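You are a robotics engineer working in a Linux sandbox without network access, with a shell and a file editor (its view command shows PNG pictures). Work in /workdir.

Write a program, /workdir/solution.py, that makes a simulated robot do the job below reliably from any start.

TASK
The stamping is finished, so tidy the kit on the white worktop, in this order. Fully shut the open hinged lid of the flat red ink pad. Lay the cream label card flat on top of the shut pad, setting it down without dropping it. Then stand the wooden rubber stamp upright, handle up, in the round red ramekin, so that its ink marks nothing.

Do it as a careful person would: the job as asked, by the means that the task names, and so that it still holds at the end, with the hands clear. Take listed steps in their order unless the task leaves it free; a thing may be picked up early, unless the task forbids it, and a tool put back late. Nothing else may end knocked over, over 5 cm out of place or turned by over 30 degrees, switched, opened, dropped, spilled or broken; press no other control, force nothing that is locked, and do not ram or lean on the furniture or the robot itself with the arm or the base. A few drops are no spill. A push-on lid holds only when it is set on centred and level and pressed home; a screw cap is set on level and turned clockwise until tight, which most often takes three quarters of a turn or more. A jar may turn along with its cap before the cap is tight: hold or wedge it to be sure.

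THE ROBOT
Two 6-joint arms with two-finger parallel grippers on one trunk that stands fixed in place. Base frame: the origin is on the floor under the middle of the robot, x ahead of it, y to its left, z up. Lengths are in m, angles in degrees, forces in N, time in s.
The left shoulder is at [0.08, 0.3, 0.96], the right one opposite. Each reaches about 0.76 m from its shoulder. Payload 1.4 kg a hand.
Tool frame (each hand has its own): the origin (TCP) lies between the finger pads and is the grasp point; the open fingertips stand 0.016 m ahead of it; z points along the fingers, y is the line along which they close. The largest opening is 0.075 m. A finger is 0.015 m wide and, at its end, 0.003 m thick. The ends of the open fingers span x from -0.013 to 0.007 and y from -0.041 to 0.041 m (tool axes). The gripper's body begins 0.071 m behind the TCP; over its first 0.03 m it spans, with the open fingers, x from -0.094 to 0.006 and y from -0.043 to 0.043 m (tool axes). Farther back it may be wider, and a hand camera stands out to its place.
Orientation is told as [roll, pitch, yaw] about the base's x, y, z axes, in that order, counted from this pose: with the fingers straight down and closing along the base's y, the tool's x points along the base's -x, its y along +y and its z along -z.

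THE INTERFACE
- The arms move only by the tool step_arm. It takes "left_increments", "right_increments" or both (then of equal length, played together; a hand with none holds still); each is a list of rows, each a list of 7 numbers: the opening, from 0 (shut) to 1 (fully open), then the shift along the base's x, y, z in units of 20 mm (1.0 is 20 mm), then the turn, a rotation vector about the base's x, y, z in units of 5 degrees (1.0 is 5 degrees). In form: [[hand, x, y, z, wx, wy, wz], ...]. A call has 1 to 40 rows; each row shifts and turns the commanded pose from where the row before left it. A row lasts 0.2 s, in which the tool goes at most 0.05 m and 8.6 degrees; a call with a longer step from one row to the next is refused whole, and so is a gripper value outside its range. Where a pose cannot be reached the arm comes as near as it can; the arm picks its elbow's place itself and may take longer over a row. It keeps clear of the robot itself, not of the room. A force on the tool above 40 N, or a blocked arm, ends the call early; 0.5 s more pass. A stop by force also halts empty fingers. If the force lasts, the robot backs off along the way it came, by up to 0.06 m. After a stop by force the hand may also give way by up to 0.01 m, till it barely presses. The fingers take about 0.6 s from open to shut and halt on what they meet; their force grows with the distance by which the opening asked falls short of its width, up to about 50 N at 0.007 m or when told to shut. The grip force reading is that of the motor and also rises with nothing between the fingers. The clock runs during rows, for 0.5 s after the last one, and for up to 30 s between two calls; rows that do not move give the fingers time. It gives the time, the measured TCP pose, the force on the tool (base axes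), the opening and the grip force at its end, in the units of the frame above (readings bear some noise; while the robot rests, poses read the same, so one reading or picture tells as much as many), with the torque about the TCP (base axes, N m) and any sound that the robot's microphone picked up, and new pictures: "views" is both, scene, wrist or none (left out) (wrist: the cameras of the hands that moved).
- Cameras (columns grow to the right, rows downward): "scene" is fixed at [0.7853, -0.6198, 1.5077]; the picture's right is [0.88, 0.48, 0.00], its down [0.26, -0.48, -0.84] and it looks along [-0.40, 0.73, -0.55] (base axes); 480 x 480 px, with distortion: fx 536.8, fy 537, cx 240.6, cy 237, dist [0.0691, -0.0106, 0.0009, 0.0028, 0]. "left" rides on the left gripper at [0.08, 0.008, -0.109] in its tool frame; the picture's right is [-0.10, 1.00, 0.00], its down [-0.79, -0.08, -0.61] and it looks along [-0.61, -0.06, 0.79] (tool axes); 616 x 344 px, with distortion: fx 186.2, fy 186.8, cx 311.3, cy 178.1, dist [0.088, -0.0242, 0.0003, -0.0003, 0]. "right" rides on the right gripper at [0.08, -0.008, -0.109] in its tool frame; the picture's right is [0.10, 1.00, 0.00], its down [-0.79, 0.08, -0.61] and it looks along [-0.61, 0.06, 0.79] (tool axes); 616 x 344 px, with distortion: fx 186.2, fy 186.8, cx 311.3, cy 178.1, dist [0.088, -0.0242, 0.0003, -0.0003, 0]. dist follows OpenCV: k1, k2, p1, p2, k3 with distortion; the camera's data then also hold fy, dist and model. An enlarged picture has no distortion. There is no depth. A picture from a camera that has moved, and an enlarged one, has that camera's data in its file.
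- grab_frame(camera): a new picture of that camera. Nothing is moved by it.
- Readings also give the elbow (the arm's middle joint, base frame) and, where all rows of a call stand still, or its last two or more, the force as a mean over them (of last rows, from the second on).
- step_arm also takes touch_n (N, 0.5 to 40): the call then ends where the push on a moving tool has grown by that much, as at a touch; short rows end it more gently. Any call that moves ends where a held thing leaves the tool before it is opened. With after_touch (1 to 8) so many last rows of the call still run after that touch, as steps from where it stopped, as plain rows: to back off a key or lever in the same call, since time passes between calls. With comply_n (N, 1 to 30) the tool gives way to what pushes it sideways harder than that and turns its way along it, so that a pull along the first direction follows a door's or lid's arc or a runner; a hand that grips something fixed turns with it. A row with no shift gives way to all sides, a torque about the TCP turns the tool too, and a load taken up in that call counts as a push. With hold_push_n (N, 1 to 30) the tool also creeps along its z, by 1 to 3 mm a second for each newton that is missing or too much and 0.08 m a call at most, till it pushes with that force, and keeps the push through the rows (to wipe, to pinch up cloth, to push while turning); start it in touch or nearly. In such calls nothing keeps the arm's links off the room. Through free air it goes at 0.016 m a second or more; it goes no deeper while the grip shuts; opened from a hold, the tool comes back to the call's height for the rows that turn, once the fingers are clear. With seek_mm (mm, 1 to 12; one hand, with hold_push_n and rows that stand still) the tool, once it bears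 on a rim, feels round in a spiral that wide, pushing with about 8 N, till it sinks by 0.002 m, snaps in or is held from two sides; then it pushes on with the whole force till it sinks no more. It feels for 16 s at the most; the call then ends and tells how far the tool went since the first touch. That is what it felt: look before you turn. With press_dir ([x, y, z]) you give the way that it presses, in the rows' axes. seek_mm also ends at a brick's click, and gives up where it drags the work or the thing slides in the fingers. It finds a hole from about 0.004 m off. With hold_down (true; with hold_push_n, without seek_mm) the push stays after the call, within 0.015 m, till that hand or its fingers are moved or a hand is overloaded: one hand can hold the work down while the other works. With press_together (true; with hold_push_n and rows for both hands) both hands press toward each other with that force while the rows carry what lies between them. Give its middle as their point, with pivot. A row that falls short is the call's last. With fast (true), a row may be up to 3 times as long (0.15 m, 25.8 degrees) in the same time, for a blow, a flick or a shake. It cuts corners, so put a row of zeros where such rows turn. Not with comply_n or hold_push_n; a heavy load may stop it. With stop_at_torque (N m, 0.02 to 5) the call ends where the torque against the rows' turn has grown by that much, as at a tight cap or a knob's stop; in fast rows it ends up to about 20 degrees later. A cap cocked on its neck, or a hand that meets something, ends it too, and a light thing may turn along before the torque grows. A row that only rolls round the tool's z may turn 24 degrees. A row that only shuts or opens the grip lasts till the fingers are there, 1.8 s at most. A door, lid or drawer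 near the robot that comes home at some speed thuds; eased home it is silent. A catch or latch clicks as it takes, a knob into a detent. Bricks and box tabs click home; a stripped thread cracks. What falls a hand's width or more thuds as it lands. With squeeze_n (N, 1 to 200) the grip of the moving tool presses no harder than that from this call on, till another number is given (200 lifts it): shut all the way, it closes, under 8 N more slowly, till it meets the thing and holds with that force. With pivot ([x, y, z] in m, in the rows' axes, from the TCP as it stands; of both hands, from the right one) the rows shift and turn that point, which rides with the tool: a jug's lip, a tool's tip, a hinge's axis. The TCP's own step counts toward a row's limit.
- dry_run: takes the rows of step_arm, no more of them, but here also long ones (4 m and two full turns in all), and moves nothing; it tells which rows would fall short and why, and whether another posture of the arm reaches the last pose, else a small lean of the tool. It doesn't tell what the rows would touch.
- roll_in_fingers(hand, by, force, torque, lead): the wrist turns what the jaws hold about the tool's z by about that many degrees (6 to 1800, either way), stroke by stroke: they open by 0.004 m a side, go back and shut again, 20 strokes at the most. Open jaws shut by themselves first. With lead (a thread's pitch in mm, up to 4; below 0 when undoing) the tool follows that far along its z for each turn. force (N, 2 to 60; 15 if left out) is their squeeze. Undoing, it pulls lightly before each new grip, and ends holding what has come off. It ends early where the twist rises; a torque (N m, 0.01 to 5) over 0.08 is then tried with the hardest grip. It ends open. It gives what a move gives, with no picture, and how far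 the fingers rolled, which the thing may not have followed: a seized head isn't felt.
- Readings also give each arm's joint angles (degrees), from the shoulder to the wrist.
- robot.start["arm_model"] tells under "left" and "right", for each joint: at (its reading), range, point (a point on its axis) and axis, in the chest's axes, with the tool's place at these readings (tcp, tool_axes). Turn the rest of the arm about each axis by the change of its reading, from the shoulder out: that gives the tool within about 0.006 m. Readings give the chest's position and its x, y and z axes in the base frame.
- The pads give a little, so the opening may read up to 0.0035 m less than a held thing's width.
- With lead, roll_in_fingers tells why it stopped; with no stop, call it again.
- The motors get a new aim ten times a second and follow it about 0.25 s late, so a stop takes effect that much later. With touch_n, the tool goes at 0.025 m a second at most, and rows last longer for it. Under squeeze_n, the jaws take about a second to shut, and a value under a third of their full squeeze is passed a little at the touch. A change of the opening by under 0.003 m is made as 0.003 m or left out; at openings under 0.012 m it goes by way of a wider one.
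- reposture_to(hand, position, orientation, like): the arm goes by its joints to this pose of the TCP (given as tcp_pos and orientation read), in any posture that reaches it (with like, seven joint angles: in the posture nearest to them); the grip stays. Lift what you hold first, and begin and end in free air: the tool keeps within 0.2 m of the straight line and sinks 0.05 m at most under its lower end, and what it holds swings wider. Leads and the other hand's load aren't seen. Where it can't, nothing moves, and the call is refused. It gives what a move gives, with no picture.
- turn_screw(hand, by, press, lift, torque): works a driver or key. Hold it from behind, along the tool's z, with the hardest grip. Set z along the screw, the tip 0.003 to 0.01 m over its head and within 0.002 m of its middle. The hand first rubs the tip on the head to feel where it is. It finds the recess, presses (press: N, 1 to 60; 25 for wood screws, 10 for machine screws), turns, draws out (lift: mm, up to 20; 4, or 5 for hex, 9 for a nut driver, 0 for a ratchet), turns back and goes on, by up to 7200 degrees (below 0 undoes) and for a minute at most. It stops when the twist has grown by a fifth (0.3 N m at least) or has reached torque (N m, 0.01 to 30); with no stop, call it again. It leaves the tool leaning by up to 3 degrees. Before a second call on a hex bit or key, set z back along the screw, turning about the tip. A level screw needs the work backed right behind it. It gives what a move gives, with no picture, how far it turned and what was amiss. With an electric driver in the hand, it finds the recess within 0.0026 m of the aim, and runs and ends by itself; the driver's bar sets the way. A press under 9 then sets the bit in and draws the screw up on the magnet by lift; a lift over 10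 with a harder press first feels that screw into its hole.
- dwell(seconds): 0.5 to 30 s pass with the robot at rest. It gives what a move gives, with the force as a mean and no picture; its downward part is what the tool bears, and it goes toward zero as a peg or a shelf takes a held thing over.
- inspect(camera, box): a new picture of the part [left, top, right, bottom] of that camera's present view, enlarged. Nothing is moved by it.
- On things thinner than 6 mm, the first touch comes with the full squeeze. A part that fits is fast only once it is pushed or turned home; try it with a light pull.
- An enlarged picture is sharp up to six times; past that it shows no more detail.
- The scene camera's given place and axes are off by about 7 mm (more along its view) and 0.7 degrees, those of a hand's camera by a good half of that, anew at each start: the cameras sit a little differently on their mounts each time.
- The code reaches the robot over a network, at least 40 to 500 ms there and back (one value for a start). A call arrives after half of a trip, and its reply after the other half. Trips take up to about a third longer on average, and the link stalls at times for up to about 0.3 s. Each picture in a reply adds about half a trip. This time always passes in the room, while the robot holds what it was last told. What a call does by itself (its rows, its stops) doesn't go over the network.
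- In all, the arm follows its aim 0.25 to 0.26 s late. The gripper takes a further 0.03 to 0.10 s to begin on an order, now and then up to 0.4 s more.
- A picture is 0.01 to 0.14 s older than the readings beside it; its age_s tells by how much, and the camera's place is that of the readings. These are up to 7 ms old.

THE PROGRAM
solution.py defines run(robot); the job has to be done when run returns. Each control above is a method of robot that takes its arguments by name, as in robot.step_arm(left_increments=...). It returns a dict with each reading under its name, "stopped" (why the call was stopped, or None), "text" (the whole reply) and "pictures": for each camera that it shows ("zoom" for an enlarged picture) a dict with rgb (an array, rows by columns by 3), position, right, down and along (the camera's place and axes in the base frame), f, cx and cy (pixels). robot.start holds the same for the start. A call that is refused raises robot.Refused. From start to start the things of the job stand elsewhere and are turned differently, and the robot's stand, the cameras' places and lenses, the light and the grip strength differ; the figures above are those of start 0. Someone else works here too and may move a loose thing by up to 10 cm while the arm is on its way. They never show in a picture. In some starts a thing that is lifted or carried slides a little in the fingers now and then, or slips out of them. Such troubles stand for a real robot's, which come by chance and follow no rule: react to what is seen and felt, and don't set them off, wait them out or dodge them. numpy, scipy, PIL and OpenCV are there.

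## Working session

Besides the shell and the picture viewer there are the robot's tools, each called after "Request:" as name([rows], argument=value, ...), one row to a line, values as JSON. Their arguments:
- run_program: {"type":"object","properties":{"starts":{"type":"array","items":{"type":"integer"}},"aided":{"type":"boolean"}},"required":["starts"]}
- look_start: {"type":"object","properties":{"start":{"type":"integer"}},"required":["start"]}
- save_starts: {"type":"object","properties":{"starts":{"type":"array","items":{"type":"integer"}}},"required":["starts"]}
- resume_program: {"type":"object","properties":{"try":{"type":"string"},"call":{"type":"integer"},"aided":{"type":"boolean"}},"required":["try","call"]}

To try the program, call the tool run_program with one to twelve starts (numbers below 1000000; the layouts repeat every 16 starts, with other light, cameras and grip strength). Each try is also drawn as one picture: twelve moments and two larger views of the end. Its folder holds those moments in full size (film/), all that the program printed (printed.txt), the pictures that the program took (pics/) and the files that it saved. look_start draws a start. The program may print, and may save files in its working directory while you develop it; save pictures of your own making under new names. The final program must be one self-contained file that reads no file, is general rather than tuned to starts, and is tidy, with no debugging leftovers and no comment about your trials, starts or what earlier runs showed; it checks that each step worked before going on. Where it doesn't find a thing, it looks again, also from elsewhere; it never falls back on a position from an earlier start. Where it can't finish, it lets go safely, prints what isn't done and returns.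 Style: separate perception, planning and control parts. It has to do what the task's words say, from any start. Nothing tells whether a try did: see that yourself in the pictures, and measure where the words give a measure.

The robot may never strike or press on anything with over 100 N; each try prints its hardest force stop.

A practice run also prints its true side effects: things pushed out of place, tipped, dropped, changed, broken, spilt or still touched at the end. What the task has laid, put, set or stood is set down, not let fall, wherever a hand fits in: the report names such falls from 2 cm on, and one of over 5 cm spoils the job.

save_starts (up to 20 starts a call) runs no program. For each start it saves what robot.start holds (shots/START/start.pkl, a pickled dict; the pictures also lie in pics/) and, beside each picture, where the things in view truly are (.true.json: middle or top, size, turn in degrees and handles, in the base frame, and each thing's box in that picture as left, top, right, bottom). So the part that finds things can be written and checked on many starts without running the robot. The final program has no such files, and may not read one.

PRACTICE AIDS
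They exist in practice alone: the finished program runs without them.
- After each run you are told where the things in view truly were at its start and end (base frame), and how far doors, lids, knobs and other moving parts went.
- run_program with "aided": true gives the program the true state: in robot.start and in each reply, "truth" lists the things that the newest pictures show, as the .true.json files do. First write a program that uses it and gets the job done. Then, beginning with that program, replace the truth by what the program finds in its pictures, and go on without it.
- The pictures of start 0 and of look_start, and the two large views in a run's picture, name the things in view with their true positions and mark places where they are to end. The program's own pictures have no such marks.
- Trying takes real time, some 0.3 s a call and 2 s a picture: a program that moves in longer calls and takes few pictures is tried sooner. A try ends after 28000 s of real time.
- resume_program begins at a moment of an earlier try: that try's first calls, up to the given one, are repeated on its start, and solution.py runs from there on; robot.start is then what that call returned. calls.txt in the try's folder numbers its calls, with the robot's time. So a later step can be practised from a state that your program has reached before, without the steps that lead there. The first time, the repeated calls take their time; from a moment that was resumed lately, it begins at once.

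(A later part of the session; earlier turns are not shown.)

```bash
cd /workdir; wc -l src/*.py; cat src/00_head.py src/10_geometry.py src/20_shapes.py src/22_view.py
```

```text
   22 src/00_head.py
  157 src/10_geometry.py
  143 src/20_shapes.py
  236 src/22_view.py
  229 src/24_belief.py
  177 src/26_eyes.py
  517 src/30_planning.py
  168 src/40_control.py
  482 src/50_job.py
 2131 total
"""Shut the ink pad, lay the label card on it and stand the rubber stamp in the ramekin.

Perception fits the outlines of simple solids to the pictures and fuses the fits in one Kalman
filter, which also learns how far the hands and cameras are from where they are read. Planning
picks arm, posture and way by reach and clearance. Control plays poses on the soft arms and
corrects them by the readings. The job does the three steps and looks at the result of each.

Poses are 4 x 4 matrices. Places are in the worktop frame: the base frame's axes, with z counted
from the worktop. Lengths are in m and angles in degrees; a twist is a small pose change as a
rotation vector in degrees followed by a shift in mm.
"""
from collections import Counter
from contextlib import contextmanager, suppress
from dataclasses import dataclass
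from functools import lru_cache, partial
from itertools import product

import cv2
import numpy as np
from scipy.linalg import block_diag
from scipy.spatial.transform import Rotation

# ======================================================================================
# Geometry and kinematics
# ======================================================================================

SIDES = ("left", "right")
AHEAD, LEFT, UP = np.eye(3)
FINGERS_DOWN = np.diag([-1.0, 1.0, -1.0])
FULL_OPENING = 0.075
TIP = np.array([0.0, 0.0, 0.016])


def rotation(vector):
    return cv2.Rodrigues(np.radians(np.asarray(vector, float)))[0]


def rotation_vector(matrix):
    return Rotation.from_matrix(matrix).as_rotvec(degrees=True)


def frame(axes=np.eye(3), origin=(0.0, 0.0, 0.0)):
    pose = np.eye(4)
    pose[:3, :3], pose[:3, 3] = axes, origin
    return pose


def inverse(pose):
    return frame(pose[:3, :3].T, -pose[:3, :3].T @ pose[:3, 3])


def apply(pose, points):
    return np.asarray(points, float) @ pose[:3, :3].T + pose[:3, 3]


def shifted(pose, shift):
    return frame(pose[:3, :3], pose[:3, 3] + shift)


def twist(values):
    return frame(rotation(values[:3]), values[3:6] / 1000)


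def untwist(pose):
    return np.r_[rotation_vector(pose[:3, :3]), pose[:3, 3] * 1000]


def gap_between(a, b):
    """Distance and angle between two poses."""
    change = untwist(inverse(a) @ b)
    return np.linalg.norm(change[3:]) / 1000, np.linalg.norm(change[:3])


def standing(origin, yaw):
    return frame(rotation(UP * yaw), origin)


def bearing(vector):
    return np.degrees(np.arctan2(vector[1], vector[0]))


def heading(yaw):
    return rotation(UP * yaw)[:, 0]


def yaw_of(pose):
    return bearing(pose[:3, 0])


def tilt_of(pose):
    return np.degrees(np.arccos(np.clip(pose[2, 2], -1, 1)))


def righting(pose):
    """The least turn that brings a pose's z axis upright."""
    axis = np.cross(pose[:3, 2], UP)
    return rotation(axis / max(np.linalg.norm(axis), 1e-9) * tilt_of(pose))


def wrapped(angle, period=360):
    return (angle + period / 2) % period - period / 2


def tool_axes(azimuth, lean, roll=0):
    """Fingers leaning from straight down toward an azimuth, then rolled about themselves."""
    return rotation(UP * azimuth) @ rotation(-LEFT * lean) @ rotation(UP * roll) @ FINGERS_DOWN


def box(low, high, bevel=0.0):
    """Corner points of a box whose edges are rounded by the bevel."""
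    signs = np.array(list(product((-1, 1), repeat=3)))
    middle, half = np.add(low, high) / 2, np.subtract(high, low) / 2
    if not bevel:
        return middle + signs * half
    ways = [np.array(way) / np.linalg.norm(way) for way in product((0, 1), repeat=3) if any(way)]
    return np.vstack([middle + signs * (half - bevel + bevel * way) for way in ways])


def lathe(*profile, count=36):
    """Points of a body of revolution about z, from (radius, height) pairs."""
    turn = np.linspace(0, 2 * np.pi, count, endpoint=False)
    return np.vstack([np.c_[r * np.cos(turn), r * np.sin(turn), np.full(count, z)]
                      for r, z in profile])


class Kinematics:
    """One arm in the base frame: a turret, three parallel pitch joints, a swing and a roll."""

    def __init__(self, model, chest):
        used = [0, 1, 3, 4, 5, 6]
        points, axes = np.array(model["point"])[used] + chest, np.array(model["axis"])[used]
        tool = frame(np.array(model["tool_axes"]).T, np.array(model["tcp"]) + chest)
        wrist = points[4] + axes[4] * ((points[5] - points[4]) @ axes[4])
        self.foot = np.r_[points[0][:2], points[1][2]]
        self.offset = np.linalg.norm(points[1] - self.foot)
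        self.lengths = np.linalg.norm(np.diff([*points[1:4], wrist], axis=0), axis=1)
        self.wrist_in_tool = apply(inverse(tool), wrist)
        senses = np.sign([axes[0][2], 1, 1, 1, -axes[4] @ tool[:3, 0], -axes[5] @ tool[:3, 2]])
        travel = np.array(model["range"])[used] - np.array(model["at"])[used, None]
        ends = self.joints(tool)[:, None] + senses[:, None] * travel
        self.low, self.high = ends.min(1), ends.max(1)
        self.low[2] = max(self.low[2], 12)

    def joints(self, pose):
        """Joint angles that reach the pose, with a straight elbow where it lies too far."""
        wrist = apply(pose, self.wrist_in_tool) - self.foot
        turret = np.arctan2(wrist[1], wrist[0])
        axes = rotation(-UP * np.degrees(turret)) @ pose[:3, :3]
        pitch = np.arctan2(axes[0, 2], axes[2, 2]) % (2 * np.pi)
        swing = np.arcsin(np.clip(axes[1, 2], -1, 1))
        roll = np.arctan2(-axes[1, 0], axes[1, 1])
        upper, fore, last = self.lengths
        out = np.hypot(wrist[0], wrist[1]) - self.offset - last * np.sin(pitch)
        rise = wrist[2] - last * np.cos(pitch)
        bend = np.arccos(np.clip((out**2 + rise**2 - upper**2 - fore**2) / (2 * upper * fore), -1, 1))
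        shoulder = np.arctan2(out, rise) - np.arctan2(fore * np.sin(bend), upper + fore * np.cos(bend))
        return np.degrees([turret, shoulder, bend, pitch - shoulder - bend, swing, roll])

    def chain(self, joints):
        """The tool's pose, and a point and the direction of each joint's axis."""
        axes = rotation(UP * joints[0])
        points, ways = [self.foot, self.foot + axes[:, 0] * self.offset], [UP]
        for angle, length in zip(joints[1:4], self.lengths):
            axes = axes @ rotation(LEFT * angle)
            points.append(points[-1] + axes[:, 2] * length)
            ways.append(axes[:, 1])
        ways.append(-axes[:, 0])
        axes = axes @ rotation(-AHEAD * joints[4]) @ rotation(-UP * joints[5])
        tool = frame(axes, points[-1] - axes @ self.wrist_in_tool)
        return tool, np.array(points + points[-1:]), np.array(ways + [-axes[:, 2]])

    def pose(self, joints):
        return self.chain(joints)[0]

    def margin(self, joints):
        """Degrees left to the nearest joint limit."""
        return min((joints - self.low).min(), (self.high - joints).min())


# ======================================================================================
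# Perception: what the things look like
# ======================================================================================

PAD_HALF = np.array([0.055, 0.0375])
PAD_HEIGHT = 0.018
HINGE = np.array([0.0, 0.0353, 0.009])
LID_LENGTH, LID_THICKNESS = 0.073, 0.009
CARD_HALF = np.array([0.0425, 0.0275])
RAMEKIN_RADIUS, RAMEKIN_HEIGHT, RAMEKIN_FLOOR = 0.0455, 0.0465, 0.008
STAMP_HALF = np.array([0.031, 0.016])
KNOB_HEIGHT, KNOB_RADIUS = 0.061, 0.016


def lid_frame(angle):
    return frame(rotation(-AHEAD * angle), HINGE)


@dataclass
class Outline:
    """Points along a thing's silhouette in one picture."""
    points: np.ndarray
    on_lid: np.ndarray
    pixels: np.ndarray
    normals: np.ndarray

    def where(self, keep):
        return Outline(self.points[keep], self.on_lid[keep], self.pixels[keep], self.normals[keep])

    def joined(self, other):
        return Outline(*(np.concatenate(pair) for pair in zip(vars(self).values(), vars(other).values())))


class Silhouette:
    """The picture of one convex solid."""

    def __init__(self, view, pose, corners, on_lid=False):
        pixels = view.project(apply(pose, corners))
        order = cv2.convexHull(pixels.astype(np.float32), returnPoints=False)[:, 0]
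        self.corners, self.pixels, self.on_lid = corners[order], pixels[order], on_lid
        sides = np.roll(self.pixels, -1, axis=0) - self.pixels
        self.lengths = np.linalg.norm(sides, axis=1) + 1e-9
        self.normals = sides[:, ::-1] * [1, -1] / self.lengths[:, None]

    def covers(self, pixels, margin=0):
        return (pixels @ self.normals.T - (self.pixels * self.normals).sum(1)).max(1) < margin

    def outline(self, view, pose):
        ends = np.cumsum(self.lengths)
        count = int(np.clip(ends[-1] / 3, 10, 70))
        along = (np.arange(count) + 0.5) * ends[-1] / count
        side = np.searchsorted(ends, along)
        share = ((ends[side] - along) / self.lengths[side])[:, None]
        points = self.corners[side] * share + np.roll(self.corners, -1, axis=0)[side] * (1 - share)
        return Outline(points, np.full(count, self.on_lid), view.project(apply(pose, points)),
                       self.normals[side])


@dataclass
class Wall:
    """The picture of a hollow thing less its opening: what hides a thing that stands in it."""
    solid: Silhouette
    hole: Silhouette

    def covers(self, pixels, margin=0):
        return self.solid.covers(pixels, margin) & ~self.hole.covers(pixels, -margin)


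@dataclass
class Shape:
    """A thing of one colour made of convex solids, in a frame at the middle of its foot."""
    colour: str
    solids: list
    period: float = 360
    lid: np.ndarray = None
    hole: np.ndarray = None
    trusted: object = None
    covered_by: tuple = ("dark",)
    lost_against: tuple = ()

    def silhouettes(self, view, pose, angle):
        solids = [(solid, False) for solid in self.solids]
        if self.lid is not None:
            solids.append((apply(lid_frame(angle), self.lid), True))
        return [Silhouette(view, pose, solid, on_lid) for solid, on_lid in solids
                if apply(pose, solid)[:, 2].min() > 0.02]

    def outline(self, view, pose, angle):
        """Where the thing's colour should end, given its pose in the camera's frame."""
        whole = Outline(np.zeros((0, 3)), np.zeros(0, bool), np.zeros((0, 2)), np.zeros((0, 2)))
        parts = self.silhouettes(view, pose, angle)
        least_gap = 2 + 3 * view.pixels_per_mm(pose[None, :3, 3])
        for part in parts:
            line = part.outline(view, pose)
            for other, gap in product(parts, (0.1, least_gap)):
                if other is not part:
                    line = line.where(~other.covers(line.pixels + gap * line.normals))
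            whole = whole.joined(line)
        if self.hole is not None and parts:
            hole = Silhouette(view, pose, self.hole)
            rim = hole.outline(view, pose)
            rim.normals = -rim.normals
            whole = whole.where(~hole.covers(whole.pixels - 3 * whole.normals))
            walled = np.any([part.covers(rim.pixels - 3 * rim.normals) for part in parts], axis=0)
            whole = whole.joined(rim.where(walled))
        return whole.where(self.trusted(whole.points)) if self.trusted else whole


def finger_end(sense):
    face = [(-0.0058, 0.0169), (-0.0179, 0.0036), (-0.0281, -0.012), (0.006, -0.012), (0.0055, 0.0169)]
    back = [(0.0055, 0.0405, 0.0169), (0.006, 0.0452, -0.012)]
    return np.array([(x, FULL_OPENING / 2, z) for x, z in face] + back) * [1, sense, 1]


SHAPES = {
    "pad": Shape(
        "red",
        [box((-0.0543, -0.0371, 0), (0.0543, 0.0336, 0.0094), 0.0012),
         box((-0.05, -0.032, 0.005), (0.05, 0.032, 0.013))],
        lid=box((-0.0545, -LID_LENGTH, 0), (0.0545, -0.0012, 0.0087), 0.0012),
        covered_by=("dark", "cream")),
    "ramekin": Shape(
        "red",
        [lathe((0.0408, 0), (0.0425, 0.003), (0.0439, 0.037)),
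         lathe((RAMEKIN_RADIUS, 0.037), (RAMEKIN_RADIUS, 0.0445), (0.044, RAMEKIN_HEIGHT))],
        period=1, hole=lathe((0.0415, RAMEKIN_HEIGHT))),
    "stamp": Shape(
        "wood",
        [box((-0.0307, -0.0149, 0.0039), (0.0307, 0.0149, 0.0162), 0.002),
         lathe((0.0086, 0.0162), (0.0073, 0.0352), count=16),
         lathe((0.0073, 0.0352), (0.0142, 0.053), (0.0158, KNOB_HEIGHT), (0.0148, 0.067),
               (0.0097, 0.073), (0.0002, 0.077), count=20)],
        period=180, trusted=lambda points: (points[:, 2] > 0.013) | (abs(points[:, 0]) > 0.028),
        lost_against=("wood",)),
    "card": Shape("cream", [box((*-CARD_HALF, 0), (*CARD_HALF, 0.001))], period=180, lost_against=("cream",)),
    "edge": Shape("bright", [box((0, y, 0), (0.03, y + 0.06, 0)) for y in np.arange(-0.12, 0.36, 0.06)],
                  trusted=lambda points: points[:, 0] < 1e-6, covered_by=()),
    "fingers": Shape("dark", [finger_end(1), finger_end(-1)],
                     trusted=lambda points: points[:, 2] > -0.008, covered_by=()),
}
THINGS = ("pad", "ramekin", "stamp", "card")


# ======================================================================================
# Perception: pictures
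# ======================================================================================

NOMINAL_WORKTOP = 0.91
EDGE_BLEED = 0.3  # pixels by which the white ground eats into a thing's outline
SEARCH_AREA = np.mgrid[0.30:0.76:0.004, -0.24:0.60:0.004, 0:1].reshape(3, -1).T


def ramp(values, zero, one):
    return np.clip((values - zero) / (one - zero), 0, 1)


def sample(image, pixels, outside=0.0):
    if not pixels.size:
        return np.zeros(pixels.shape[:-1] + image.shape[2:])
    flat = pixels.reshape(len(pixels), -1, 2).astype(np.float32)
    values = cv2.remap(image, flat, None, cv2.INTER_LINEAR, borderValue=outside)
    return values.reshape(pixels.shape[:-1] + image.shape[2:])


def camera_pose(picture):
    u, _, v = np.linalg.svd(np.c_[picture["right"], picture["down"], picture["along"]])
    return frame(u @ v, picture["position"])


class View:
    """One picture, rid of its distortion, balanced to the white worktop and sorted by colour."""

    def __init__(self, camera, picture):
        self.camera, self.given = camera, camera_pose(picture)
        self.focal = np.array([picture["f"], picture.get("fy", picture["f"])])
        self.centre = np.array([picture["cx"], picture["cy"]])
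        self.size = picture["rgb"].shape[1::-1]
        rgb, self.blank = self._undistorted(picture)
        self._sort_colours(cv2.GaussianBlur(rgb, (0, 0), 0.6) / self._white(rgb))

    def _undistorted(self, picture):
        lens = np.r_[np.c_[np.diag(self.focal), self.centre], [[0, 0, 1]]]
        source = cv2.initUndistortRectifyMap(lens, np.array(picture.get("dist", np.zeros(5))), None, lens,
                                             self.size, cv2.CV_32FC2)[0]
        rgb = cv2.remap(picture["rgb"], source, None, cv2.INTER_CUBIC).astype(np.float32)
        return rgb, (~self.shows(source)).astype(np.float32)

    def _white(self, rgb):
        area = SEARCH_AREA[(abs(SEARCH_AREA[:, :2] - (0.55, 0.15)) < (0.16, 0.22)).all(1)]
        pixels = self.pixels_of(self.given, area + UP * NOMINAL_WORKTOP)
        pixels = pixels[self.shows(pixels)].astype(int)
        colours = rgb[pixels[:, 1], pixels[:, 0]] if len(pixels) > 100 else rgb.reshape(-1, 3)[::37]
        brightness = colours.min(1)
        return np.maximum(np.median(colours[brightness >= np.median(brightness)], axis=0), 1)

    def _sort_colours(self, image):
        r, g, b = cv2.split(image)
        red, yellow = np.log((r + 0.04) / (g + 0.04)), np.log((g + 0.04) / (b + 0.04))
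        self.chroma, self.light = np.dstack([r - g, g - b]), image.min(2)
        paint = (ramp(red, 0.25, 0.6) * ramp(yellow, -0.22, -0.12)
                 * ramp(yellow - 0.35 * red, 0.15, 0.05) * ramp(r, 0.1, 0.18))
        shade = ramp(image.max(2), 0.5, 0.3) * ramp(red, 0.4, 0.25)
        self.colours = {
            "red": cv2.morphologyEx(paint, cv2.MORPH_CLOSE, np.ones((5, 5))),
            "sheen": ramp(red, 0.1, 0.16) * ramp(red, 0.5, 0.4) * ramp(abs(yellow), 0.1, 0.06),
            "wood": ramp(red, 0.1, 0.22) * ramp(red, 0.8, 0.6) * ramp(yellow, 0.15, 0.3) * ramp(r, 0.15, 0.25),
            "cream": ramp(yellow, 0.008, 0.064) * ramp(yellow, 0.34, 0.24) * ramp(red, 0.22, 0.14) * ramp(g, 0.35, 0.5),
            "pink": ramp(red, 0.2, 0.3) * ramp(yellow, -0.12, -0.2) * ramp(g, 0.2, 0.3),
            "dark": cv2.morphologyEx(shade, cv2.MORPH_OPEN, np.ones((5, 5))),
            "bright": 4 * np.log((np.minimum(self.light, 0.95) + 0.04) * (self.light + 0.04) / (image.max(2) + 0.04)),
        }

    def project(self, points):
        return points[..., :2] / np.maximum(points[..., 2:], 1e-3) * self.focal + self.centre

    def pixels_of(self, camera, points):
        return self.project(apply(inverse(camera), points))

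    def shows(self, pixels):
        return ((pixels >= 1) & (pixels <= np.subtract(self.size, 2))).all(-1)

    def pixels_per_mm(self, points):
        return self.focal[0] / max(np.median(points[:, 2]), 0.03) / 1000

    def hides(self, shape, line):
        """Which outline points lie beyond the picture or behind something else."""
        inner, outer = line.pixels - 2.5 * line.normals, line.pixels + 2.5 * line.normals
        covers = [sample(self.blank, inner, 1), sample(self.blank, outer, 1)]
        if shape.colour != "dark":
            covers += [sample(self.colours[other], inner) for other in self.colours
                       if other not in (shape.colour, "bright")]
        covers += [sample(self.colours[other], outer) for other in shape.covered_by + shape.lost_against]
        return np.max(covers, axis=0) > 0.6

    def edges(self, shape, line, reach):
        """How far out along its normal each outline point finds the colour's end, and whether it does."""
        def across(image, steps, outside=0.0):
            return sample(image, line.pixels[:, None] + steps[..., None] * line.normals[:, None], outside)

        def windows(values):
            return np.lib.stride_tricks.sliding_window_view(values, 7, axis=1)

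        steps = np.arange(-reach - 3, reach + 4)
        fall = windows(across(self.colours[shape.colour], steps)) @ np.array([1, 1, 1, 0, -1, -1, -1]) / 3
        fall *= windows(across(self.blank, steps, 1)).max(2) < 0.5
        for other in shape.covered_by:
            fall *= windows(across(self.colours[other], steps)).max(2) < 0.6
        best = (np.minimum(fall, 1 + fall / 20) * (1 - 0.4 * (steps[3:-3] / reach) ** 2)).argmax(1)
        shift = steps[3:-3][best].astype(float)
        signal = self.light[..., None] if shape.colour in ("dark", "bright") else self.chroma
        fine = np.arange(-3, 3.1, 0.5)
        for _ in range(2):
            profile = across(signal, shift[:, None] + fine)
            profile = profile - profile[:, -2:].mean(1, keepdims=True)
            contrast = profile[:, :2].mean(1, keepdims=True)
            share = np.clip((profile * contrast).sum(2) / ((contrast**2).sum(2) + 1e-9), 0, 1)
            shift += np.clip((share[:, 1:] + share[:, :-1]).sum(1) / 4 - 3, -1.5, 1.5)
        return shift + EDGE_BLEED, fall[np.arange(len(best)), best] > 0.35


# ======================================================================================
# Perception: fitting a shape to a picture
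# ======================================================================================

@dataclass
class Fit:
    """A shape laid on a picture, with what the picture says of a further change to it.

    The change is a twist, a turn of the lid and a swelling of the outline in mm; `rows` times
    the change should equal `wanted`, up to unit noise. `support` counts the outline points that
    lie on an edge; `agreement` is their share of those in plain sight, `coverage` that of all.
    """
    pose: np.ndarray
    angle: float
    rows: np.ndarray
    wanted: np.ndarray
    swelling: float
    agreement: float
    coverage: float
    support: int

    @property
    def merit(self):
        return self.support * self.agreement**2


def outline_slopes(view, pose, line, scale):
    """Pixels that each outline point moves outward per unit of change (see Fit)."""
    points = apply(pose, line.points)
    sideways = line.normals * view.focal / points[:, 2:]
    pull = np.c_[sideways, -(sideways * points[:, :2]).sum(1) / points[:, 2]] @ pose[:3, :3]
    lid = -np.cross(line.points - HINGE, pull)[:, 0] * line.on_lid
    return np.c_[np.radians(np.cross(line.points, pull)), pull / 1000, np.radians(lid), np.full(len(lid), scale)]


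def fit_shape(view, shape, pose, angle, spread, screens=()):
    """Pull a shape onto its edges from a pose in the camera's frame, known with the covariance `spread`."""
    line = shape.outline(view, pose, angle)
    if view.shows(line.pixels).sum() < 8:
        return None
    scale = view.pixels_per_mm(apply(pose, line.points[view.shows(line.pixels)]))
    noise = np.hypot(0.4, 0.35 * scale)
    stiffness = np.linalg.inv(block_diag(spread, (noise / scale) ** 2))
    change = np.zeros(8)
    for reach_mm in (10, 10, 6, 4, 2.5, 2):
        reach = int(max(3, reach_mm * scale))
        now, lid = pose @ twist(change), angle + change[6]
        line = shape.outline(view, now, lid)
        if len(line.points) < 8:
            return None
        screened = np.any([screen.covers(line.pixels, margin=3) for screen in screens], axis=0)
        shift, found = view.edges(shape, line, reach)
        found &= ~screened
        if found.sum() < 8:
            return None
        slopes = outline_slopes(view, now, line, scale)
        wanted, step = shift - scale * change[7], np.zeros(8)
        for softness in (reach / 2, reach / 4, reach / 8):
            left_over = (wanted - slopes @ step) / max(softness, 1.5 * noise)
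            weights = found / (1 + left_over**2) / noise**2 * min(1, 30 / found.sum())
            step = np.linalg.solve(slopes.T * weights @ slopes + stiffness,
                                   slopes.T * weights @ wanted - stiffness @ change)
        change += step
    agreeing = found & (abs(wanted - slopes @ step) < 2.5 * noise)
    expected = agreeing | ~(screened | view.hides(shape, line))
    reduced = np.linalg.qr(np.c_[slopes, shift] * np.sqrt(weights * agreeing)[:, None], mode="r")[:8]
    in_sight = max(len(found) - screened.sum(), 0.6 * len(found))
    return Fit(now, lid, reduced[:, :8], reduced[:, 8], noise / scale,
               agreeing.sum() / max(expected.sum(), 1), agreeing.sum() / in_sight, agreeing.sum())


def likely_places(view, camera, shape, postures, area):
    """The best few guesses (pose, lid angle) for a shape in any posture and yaw over the area."""
    colour = view.colours[shape.colour]
    area = area[view.shows(view.pixels_of(camera, area))]
    if not len(area):
        return []
    distance = cv2.distanceTransform((colour < 0.5).astype(np.uint8), cv2.DIST_L2, 3)
    points = apply(inverse(camera), area + UP * 0.01)
    area = area[sample(distance, view.project(points), 1e3) * points[:, 2] / view.focal[0] < 0.02]
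    cells, cell_of = np.unique(np.floor(area[:, :2] / 0.08), axis=0, return_inverse=True)
    guesses = []
    for cell in range(len(cells)):
        places = area[cell_of.ravel() == cell]
        middle = places.mean(0)
        offsets = (places - middle) @ camera[:3, :3]
        depth = max(2.0, 4 * view.pixels_per_mm(apply(inverse(camera), places)))
        best = (0.2, None, None)
        for (posture, angle), yaw in product(postures, np.arange(0, shape.period, 12)):
            pose = inverse(camera) @ standing(middle, yaw) @ posture
            line = shape.outline(view, pose, angle)
            line = line.where(slice(None, None, len(line.points) // 40 + 1))
            if len(line.points) < 8 or min(cv2.minAreaRect(line.pixels.astype(np.float32))[1]) < 8:
                continue
            pixels = view.project(apply(pose, line.points) + offsets[:, None])
            scores = sum(sample(colour, pixels - k * line.normals) - sample(colour, pixels + k * line.normals)
                         for k in (depth / 2, depth)).mean(1) / 2
            if scores.max() > best[0]:
                best = (scores.max(), standing(places[scores.argmax()], yaw) @ posture, angle)
        if best[1] is not None:
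            guesses.append(best)
    return [guess[1:] for guess in sorted(guesses, key=lambda guess: -guess[0])[:4]]


def likely_edge(view, camera):
    """Where the worktop ends toward the robot: the first steady fall of brightness from within."""
    xs = np.arange(0.48, 0.24, -0.002)
    points = np.stack(np.meshgrid(xs, np.arange(-0.05, 0.35, 0.01), [0.0], indexing="ij"), -1)[:, :, 0]
    pixels = view.pixels_of(camera, points)
    light = np.where(view.shows(pixels), sample(view.colours["bright"], pixels), np.nan)
    fall = light[:-8] - light[8:]
    share = (fall > 0.5).sum(1) / np.maximum(np.isfinite(fall).sum(1), 12)
    steady = np.flatnonzero(share > 0.6)
    if not len(steady):
        return []
    first = steady[steady < steady[0] + 8]
    return [(standing((xs[4:-4][first].mean(), 0, 0), 0), 0.0)]
```

```bash
cd /workdir; cat src/24_belief.py src/26_eyes.py
```

```text
# ======================================================================================
# Perception: one filter for the things, the cameras and the hands
# ======================================================================================

AT_REST = np.array([0.15, 0.15, 20, 30, 30, 0.3])
IN_HAND = np.array([5, 5, 5, 3, 3, 3])
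LID_PLAY = 10
GRIP_SHAKE = np.array([1.2, 1.2, 1.5, 1.2, 1.2, 0.8])
FIT_FLOOR = np.array([0.3, 0.3, 0.3, 0.3, 0.3, 0.3, 0.7])
FIT_SLACK = np.array([1, 1, 4, 4, 4, 1, 3])
HAND_DRIFT = np.array([0.4, 0.4, 0.4, 1.5, 1.5, 1.5])
SURPRISE = 30


@dataclass
class Thing:
    """A thing's rough pose, on the worktop or in the hand that holds it; the filter holds the rest."""
    pose: np.ndarray
    angle: float = 0.0
    holder: str = None


def read_pose(reply, side):
    axes = Rotation.from_euler("xyz", reply[side + "_orientation"], degrees=True).as_matrix()
    return frame(axes @ FINGERS_DOWN, reply[side + "_tcp_pos"])


class Belief:
    """An iterated Kalman filter over the errors of the cameras, the hands and the things' poses."""

    def __init__(self, start):
        chest = np.array(start["chest position"])
        self.arms = {side: Kinematics(start["arm_model"][side], chest) for side in SIDES}
        self.readings = {side: read_pose(start, side) for side in SIDES}
        self.mounts = {side: inverse(self.readings[side]) @ camera_pose(start["pictures"][side]) for side in SIDES}
        self.things, self.slots, self.pink_votes = {}, {}, np.zeros(len(SEARCH_AREA))
        self.state, self.covariance = np.zeros(0), np.zeros((0, 0))
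        self._renew("worktop", [8])
        self._renew("scene", [0.5, 0.5, 0.5, 5, 5, 8])
        for side in SIDES:
            self._renew(side + " joints", [0.5, 0.5, 0.5, 0.5, 0.5, 0.7, 0.7])
            self._renew(side + " tool", [3, 3, 3, 4, 4, 4])
            self._renew(side + " drift", HAND_DRIFT)
            self._renew(side + " mount", [0.25, 0.25, 0.25, 2.4, 2.4, 4.5])

    def _renew(self, name, deviations):
        """Start a block of the state afresh, unrelated to the others."""
        if name not in self.slots:
            self.slots[name] = np.arange(len(deviations)) + len(self.state)
            self.state = np.r_[self.state, np.zeros(len(deviations))]
            self.covariance = block_diag(self.covariance, np.eye(len(deviations)))
        slot = self.slots[name]
        self.state[slot] = self.covariance[slot] = self.covariance[:, slot] = 0
        self.covariance[slot, slot] = np.square(deviations)

    def _block(self, name, state):
        return (self.state if state is None else state)[self.slots[name]]

    # ---- where things are

    def _lowered(self, pose, state=None):
        return shifted(pose, -UP * (NOMINAL_WORKTOP + self._block("worktop", state)[0] / 1000))

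    def hand(self, side, reading=None, state=None):
        """Where the tool truly is when it is read at a pose (now, if none is given)."""
        arm, errors = self.arms[side], self._block(side + " joints", state)
        reading = self.readings[side] if reading is None else reading
        joints = arm.joints(reading)
        stretch = np.linalg.norm(reading[:2, 3] - arm.foot[:2]) / 0.5
        bent = joints + np.r_[errors[:5], 0] + np.r_[0, errors[5:], 0, 0, 0] * stretch
        pose = arm.pose(bent) @ inverse(arm.pose(joints)) @ reading
        slack = self._block(side + " tool", state) + self._block(side + " drift", state)
        return self._lowered(pose @ twist(slack), state)

    def reading_for(self, side, pose):
        """The reading at which the tool truly is at a pose."""
        reading = shifted(pose, UP * NOMINAL_WORKTOP)
        for _ in range(2):
            reading = reading @ inverse(self.hand(side, reading)) @ pose
        return reading

    def camera(self, name, given, state=None):
        if name == "scene":
            return self._lowered(given @ twist(self._block("scene", state)), state)
        hand = self.hand(name, given @ inverse(self.mounts[name]), state)
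        return hand @ self.mounts[name] @ twist(self._block(name + " mount", state))

    def pose(self, name, state=None):
        thing = self.things[name]
        pose = thing.pose @ twist(self._block(name, state))
        return self.hand(thing.holder, state=state) @ pose if thing.holder else pose

    def place(self, name):
        return self.pose(name)[:3, 3]

    def angle(self, name, state=None):
        return self.things[name].angle + self._block(name, state)[6]

    def angle_spread(self, name):
        return np.sqrt(self.covariance.diagonal()[self.slots[name][6]])

    def holder(self, name):
        return self.things[name].holder if name in self.things else None

    def grip(self, name):
        """A held thing's pose in the tool's frame."""
        return self.things[name].pose @ twist(self._block(name, None))

    # ---- what happens between pictures

    def moved_to(self, side, reading):
        """Take a new reading; what was learnt of the hand's drift fades with the way gone."""
        distance, turn = gap_between(self.readings[side], reading)
        kept, slot = np.exp(-distance / 0.3 - turn / 60), self.slots[side + " drift"]
        self.state[slot] *= kept
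        self.covariance[slot] *= kept
        self.covariance[:, slot] *= kept
        self.covariance[slot, slot] += (1 - kept**2) * HAND_DRIFT**2
        self.readings[side] = reading

    def expect(self, name, pose, angle=0.0, holder=None):
        """Forget what was known of a thing and expect it near a pose; a lid at 0 degrees is latched.

        A held thing can turn about the grip point, and one at rest about the vertical.
        """
        if holder:
            pose = inverse(self.hand(holder)) @ pose
            ways = np.eye(6)
            ways[3:, :3] = np.cross(np.radians(1000 * inverse(pose)[:3, 3]), np.eye(3)).T
        else:
            ways = block_diag(pose[:3, :3].T, pose[:3, :3].T)
        self.things[name] = Thing(pose, angle, holder)
        self._renew(name, np.r_[IN_HAND if holder else AT_REST, LID_PLAY if angle else 0.1])
        block = np.ix_(self.slots[name][:6], self.slots[name][:6])
        self.covariance[block] = ways @ self.covariance[block] @ ways.T

    def hand_over(self, name, holder):
        """A thing is gripped where it stands: what is known of it now holds in the hand's frame."""
        def grip(state):
            return inverse(self.hand(holder, state=state)) @ self.pose(name, state)

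        rough, slot, carry = grip(self.state), self.slots[name][:6], np.eye(len(self.state))
        carry[slot] = np.transpose([untwist(inverse(rough) @ grip(self.state + 0.01 * unit)) / 0.01 for unit in carry])
        self.covariance = carry @ self.covariance @ carry.T
        self.covariance[slot, slot] += GRIP_SHAKE**2
        self.things[name], self.state[slot] = Thing(rough, holder=holder), 0

    def expect_fingers(self, side):
        self.things["fingers"] = Thing(np.eye(4), holder=side)
        self._renew("fingers", np.full(7, 0.2))

    def unsettle(self, name):
        """A thing has been touched: it is no longer known to be just where it was."""
        thing, pose = self.things[name], self.pose(name)
        if not thing.holder:
            turn = yaw_of(pose @ inverse(thing.pose))
            pose = frame(rotation(UP * turn) @ thing.pose[:3, :3], (*pose[:2, 3], thing.pose[2, 3]))
        self.expect(name, pose, thing.angle and self.angle(name), thing.holder)

    def has_left(self, name, pose, distance, turn):
        """Whether a thing is now taken to be more than a distance or a turn from a pose."""
        gap = gap_between(pose, self.pose(name))
        return gap[0] > distance or gap[1] > turn and name != "ramekin"

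    # ---- what pictures tell

    def _change(self, view, name, pose, angle, state):
        """The twist and lid turn from a pose in the camera's frame to the one that the state implies."""
        seen = inverse(self.camera(view.camera, view.given, state)) @ self.pose(name, state)
        return np.r_[untwist(inverse(pose) @ seen), self.angle(name, state) - angle]

    def _slopes(self, view, name, pose, angle, state):
        owners = {view.camera, self.things[name].holder, name, "worktop"}
        change, slopes = self._change(view, name, pose, angle, state), np.zeros((7, len(state)))
        for block, slot in self.slots.items():
            if block in owners or block.split()[0] in owners:
                for index in slot:
                    nudged = state + 0.01 * (np.arange(len(state)) == index)
                    slopes[:, index] = (self._change(view, name, pose, angle, nudged) - change) / 0.01
        return change, slopes

    def forecast(self, view, name):
        """A thing's pose in the camera's frame, its lid angle and their covariance."""
        pose, angle = inverse(self.camera(view.camera, view.given)) @ self.pose(name), self.angle(name)
        slopes = self._slopes(view, name, pose, angle, self.state)[1]
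        return pose, angle, slopes @ self.covariance @ slopes.T + np.diag(FIT_SLACK**2)

    def _evidence(self, view, name, fit, state):
        change, slopes = self._slopes(view, name, fit.pose, fit.angle, state)
        rows = fit.rows[:, :7]
        noise = np.eye(8) + fit.rows * np.r_[FIT_FLOOR, fit.swelling] ** 2 @ fit.rows.T
        return fit.wanted - rows @ (change + slopes @ (self.state - state)), rows @ slopes, noise

    def _stacked(self, evidence):
        errors, slopes, noises = zip(*evidence)
        slopes = np.vstack(slopes)
        return np.concatenate(errors), slopes, slopes @ self.covariance @ slopes.T + block_diag(*noises)

    def _surprise(self, evidence):
        if not evidence:
            return 0.0
        errors, _, spread = self._stacked(evidence)
        return errors @ np.linalg.solve(spread, errors)

    def misfits(self, view, fits):
        """The things whose fits contradict what is known, given the other fits in the picture."""
        evidence = {name: self._evidence(view, name, fit, self.state) for name, fit in fits.items()}
        odd = []
        while evidence:
            rest = {name: self._surprise([e for other, e in evidence.items() if other != name]) for name in evidence}
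            worst = min(rest, key=rest.get)
            if self._surprise(list(evidence.values())) - rest[worst] < SURPRISE:
                break
            odd.append(worst)
            del evidence[worst]
        return odd

    def learn(self, view, fits):
        if not fits:
            return
        state = self.state
        for _ in range(2):
            errors, slopes, spread = self._stacked([self._evidence(view, *item, state) for item in fits.items()])
            gain = np.linalg.solve(spread, slopes @ self.covariance).T
            state = self.state + gain @ errors
        self.state = state
        self.covariance = self.covariance - gain @ spread @ gain.T


# ======================================================================================
# Perception: looking
# ======================================================================================

SEARCH_RADIUS = 0.18
CONVINCING = 15  # the least merit of a fit that may overrule what is known
FREE_DEPTH = 0.33  # the strip of the worktop that the arms work on


class Eyes:
    """Takes pictures, finds the things in them and keeps the belief up to date."""

    def __init__(self, robot):
        self.robot, self.belief = robot, Belief(robot.start)
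        self.cameras = {name: robot.start["pictures"][name] for name in ("scene", *SIDES)}
        self.fingers_seen, self.moved, self.sightings = set(), set(), Counter()

    def sure_of(self, name):
        """Whether two pictures have agreed on a thing, so that it is not taken for a look-alike."""
        return self.sightings[name] >= 2

    def forget(self, names):
        """Have things sought all over the worktop again."""
        for name in names:
            self.sightings[name] = 0

    def look(self, camera, sought=(), doubted=()):
        """Study a whole picture; returns the names of the things seen."""
        self.cameras[camera] = self.robot.grab_frame(camera=camera)["pictures"][camera]
        return self.study(View(camera, self.cameras[camera]), sought, doubted)

    def zoom(self, camera, place, sought=(), doubted=(), half_width=0.14):
        """Study an enlarged picture of the surroundings of a place, if the camera has it in view."""
        view = self._enlarged(camera, place, half_width)
        return self.study(view, sought, doubted) if view else set()

    def measure_fingers(self, side):
        """Find a hand's open fingertips in its picture: they tell how its camera is mounted."""
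        if side in self.fingers_seen:
            return
        view = self._enlarged(side, apply(self.belief.hand(side), (-0.006, 0, 0.006)), 0.034)
        self.belief.expect_fingers(side)
        fit = self._fit(view, "fingers", "fingers")
        if fit and fit.coverage > 0.85 and not self.belief.misfits(view, {"fingers": fit}):
            self.belief.learn(view, {"fingers": fit})
            self.fingers_seen.add(side)

    def _enlarged(self, camera, place, half_width):
        belief, lens = self.belief, self.cameras[camera]
        given = camera_pose(lens) if camera == "scene" else belief.readings[camera] @ belief.mounts[camera]
        x, y, depth = apply(inverse(belief.camera(camera, given)), place)
        size = np.array(lens["rgb"].shape[1::-1])
        pixel = np.array([x, y]) / max(depth, 1e-3) * lens["f"] + (lens["cx"], lens["cy"])
        if depth < 0.05 or (pixel < 0).any() or (pixel > size).any():
            return None
        window = size * min(1, 2 * half_width * lens["f"] / depth / size.min())
        corner = np.clip(pixel - window / 2, 0, size - window)
        reply = self.robot.inspect(camera=camera, box=[int(v) for v in (*corner, *(corner + window))])
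        return View(camera, reply["pictures"]["zoom"])

    def study(self, view, sought=(), doubted=()):
        """Follow the known things in a view.

        Only a thing that is sought, or doubted and due to show, is searched for and may be placed afresh.
        """
        belief, fits, guesses = self.belief, {}, {}
        camera = belief.camera(view.camera, view.given)
        wanted = {*sought, *(name for name in doubted if view.shows(view.pixels_of(camera, belief.place(name))))}
        over_worktop = camera[0, 3] > (belief.place("edge")[0] if "edge" in belief.things else 0.40)
        for name in (*THINGS, "edge") if over_worktop else THINGS:
            fit = self._fit(view, name, name) if name in belief.things else None
            plain = fit and fit.agreement > (0.92 if belief.things[name].angle else 0.85) and fit.coverage > 0.5
            if name in wanted and not plain:
                lenient = name == "edge" or name in sought and self.sure_of(name)
                found, guess = self._search(view, name, 0.5 if lenient else 0.72)
                if found and not (fit and 1.25 * fit.merit > found.merit):
                    fit, guesses[name] = found, guess
            if fit and fit.agreement > 0.7 and fit.coverage > 0.3:
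                fits[name] = fit
        seen = self._take_in(view, fits, guesses, wanted)
        self.sightings.update(seen)
        pink = cv2.erode(view.colours["pink"], np.ones((3, 3)))
        belief.pink_votes += sample(pink, view.pixels_of(camera, SEARCH_AREA)) > 0.7
        return seen

    def _take_in(self, view, fits, guesses, wanted):
        """Learn from the fits; a wanted thing that is new or plainly elsewhere is placed afresh."""
        belief = self.belief
        known = {name: fit for name, fit in fits.items() if name in belief.things}
        odd = belief.misfits(view, known)
        belief.learn(view, {name: fit for name, fit in known.items() if name not in odd})
        plain = {name for name, fit in known.items()
                 if fit.merit > CONVINCING and (name in guesses or fit.coverage * fit.agreement > 0.55)}
        fresh = {name: fit for name, fit in fits.items() if name not in known or name in plain & wanted & set(odd)}
        before = {name: belief.pose(name) for name in fresh if name in known}
        for name in fresh:
            if name in guesses:
                belief.expect(name, *guesses[name])
                self.sightings[name] *= self.sure_of(name)
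            else:
                belief.unsettle(name)
        belief.learn(view, fresh)
        self.moved |= {name for name, pose in before.items() if belief.has_left(name, pose, 0.005, 6)}
        return set(fits) - (set(odd) - set(fresh))

    def _fit(self, view, name, slot):
        """Fit a thing's shape, starting from where the belief has it under the slot's name."""
        others = [other for other in THINGS if name != "fingers" and other != name and other in self.belief.things]
        screens = [screen for other in others for screen in self._screens(view, other, name, self.belief.place(slot))]
        return fit_shape(view, SHAPES[name], *self.belief.forecast(view, slot), screens)

    def _screens(self, view, other, name, place):
        """The parts of the picture in which another thing spoils the outline of the thing at a place."""
        belief, shape = self.belief, SHAPES[other]
        camera, offset = belief.camera(view.camera, view.given), belief.place(other) - place
        pose = inverse(camera) @ belief.pose(other)
        parts = shape.silhouettes(view, pose, belief.angle(other))
        if shape.hole is not None and np.linalg.norm(offset[:2]) < 0.025 and place[2] < RAMEKIN_HEIGHT:
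            return [Wall(part, Silhouette(view, pose, shape.hole)) for part in parts]
        nearer = np.linalg.norm(pose[:3, 3]) < np.linalg.norm(place - camera[:3, 3])
        in_front = offset[2] > 0 if abs(offset[2]) > 0.004 else nearer
        return parts if in_front or shape.colour == SHAPES[name].colour else []

    def _search(self, view, name, coverage):
        """The best convincing fit anywhere that the thing can be, and the guess that led to it."""
        best = (None, None)
        for guess in self._guesses(view, name):
            self.belief.expect("guess", *guess)
            fit = self._fit(view, name, "guess")
            if (fit and fit.agreement > 0.78 and fit.coverage > coverage and not (best[0] and best[0].merit > fit.merit)
                    and not self.belief.misfits(view, {"guess": fit})):
                best = (fit, guess)
        return best

    def _guesses(self, view, name):
        """Poses, each with a lid angle and a holder, from which to try a fit."""
        belief, known = self.belief, self.belief.things.get(name)
        camera = belief.camera(view.camera, view.given)
        if name == "edge":
            return likely_edge(view, camera)
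        if known and known.holder:
            hand = belief.hand(known.holder)
            return [(shifted(hand @ frame(rotation(LEFT * turn)) @ belief.grip(name), -UP * sunk), 0, known.holder)
                    for turn in (0, -14, 14) for sunk in (0, 0.008)]
        guesses = likely_places(view, camera, SHAPES[name], self._postures(name), self._area(name))
        for number, (pose, angle) in enumerate(guesses):
            if known and angle < 45:
                turn = yaw_of(belief.pose(name)) - yaw_of(pose)
                guesses[number] = pose @ standing((0, 0, 0), turn - wrapped(turn, min(SHAPES[name].period, 180))), angle
        if name == "stamp" and known and "ramekin" in belief.things:
            guesses += [(standing(belief.place("ramekin") + UP * RAMEKIN_FLOOR, yaw), 0) for yaw in range(0, 180, 45)]
        return guesses

    def _postures(self, name):
        """How a thing may stand on the worktop, each way with its lid angle."""
        belief, known = self.belief, self.belief.things.get(name)
        if name != "pad" or known and not known.angle:
            return [(np.eye(4), 0)]
        if self.sure_of(name) and belief.angle_spread(name) < 5:
            return [(np.eye(4), belief.angle(name))]
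        return [(np.eye(4), angle) for angle in ((92, 2, 60, 125) if known else (92,))]

    def _area(self, name):
        """The places where a thing may stand, each at the height of what is there to stand on."""
        belief, area = self.belief, SEARCH_AREA.copy()
        if "edge" in belief.things:
            inside = apply(inverse(belief.pose("edge")), area)[:, 0]
            area = area[(inside > -0.008) & (inside < FREE_DEPTH)]
        if self.sure_of(name):
            area = area[np.linalg.norm(area[:, :2] - belief.place(name)[:2], axis=1) < SEARCH_RADIUS]
        if name == "card" and "pad" in belief.things and belief.angle("pad") < 45:
            area[(abs(apply(inverse(belief.pose("pad")), area)[:, :2]) < PAD_HALF).all(1), 2] = PAD_HEIGHT
        if name == "stamp" and "ramekin" in belief.things:
            area[np.linalg.norm(area - belief.place("ramekin"), axis=1) < 0.03, 2] = RAMEKIN_FLOOR
        return area
```

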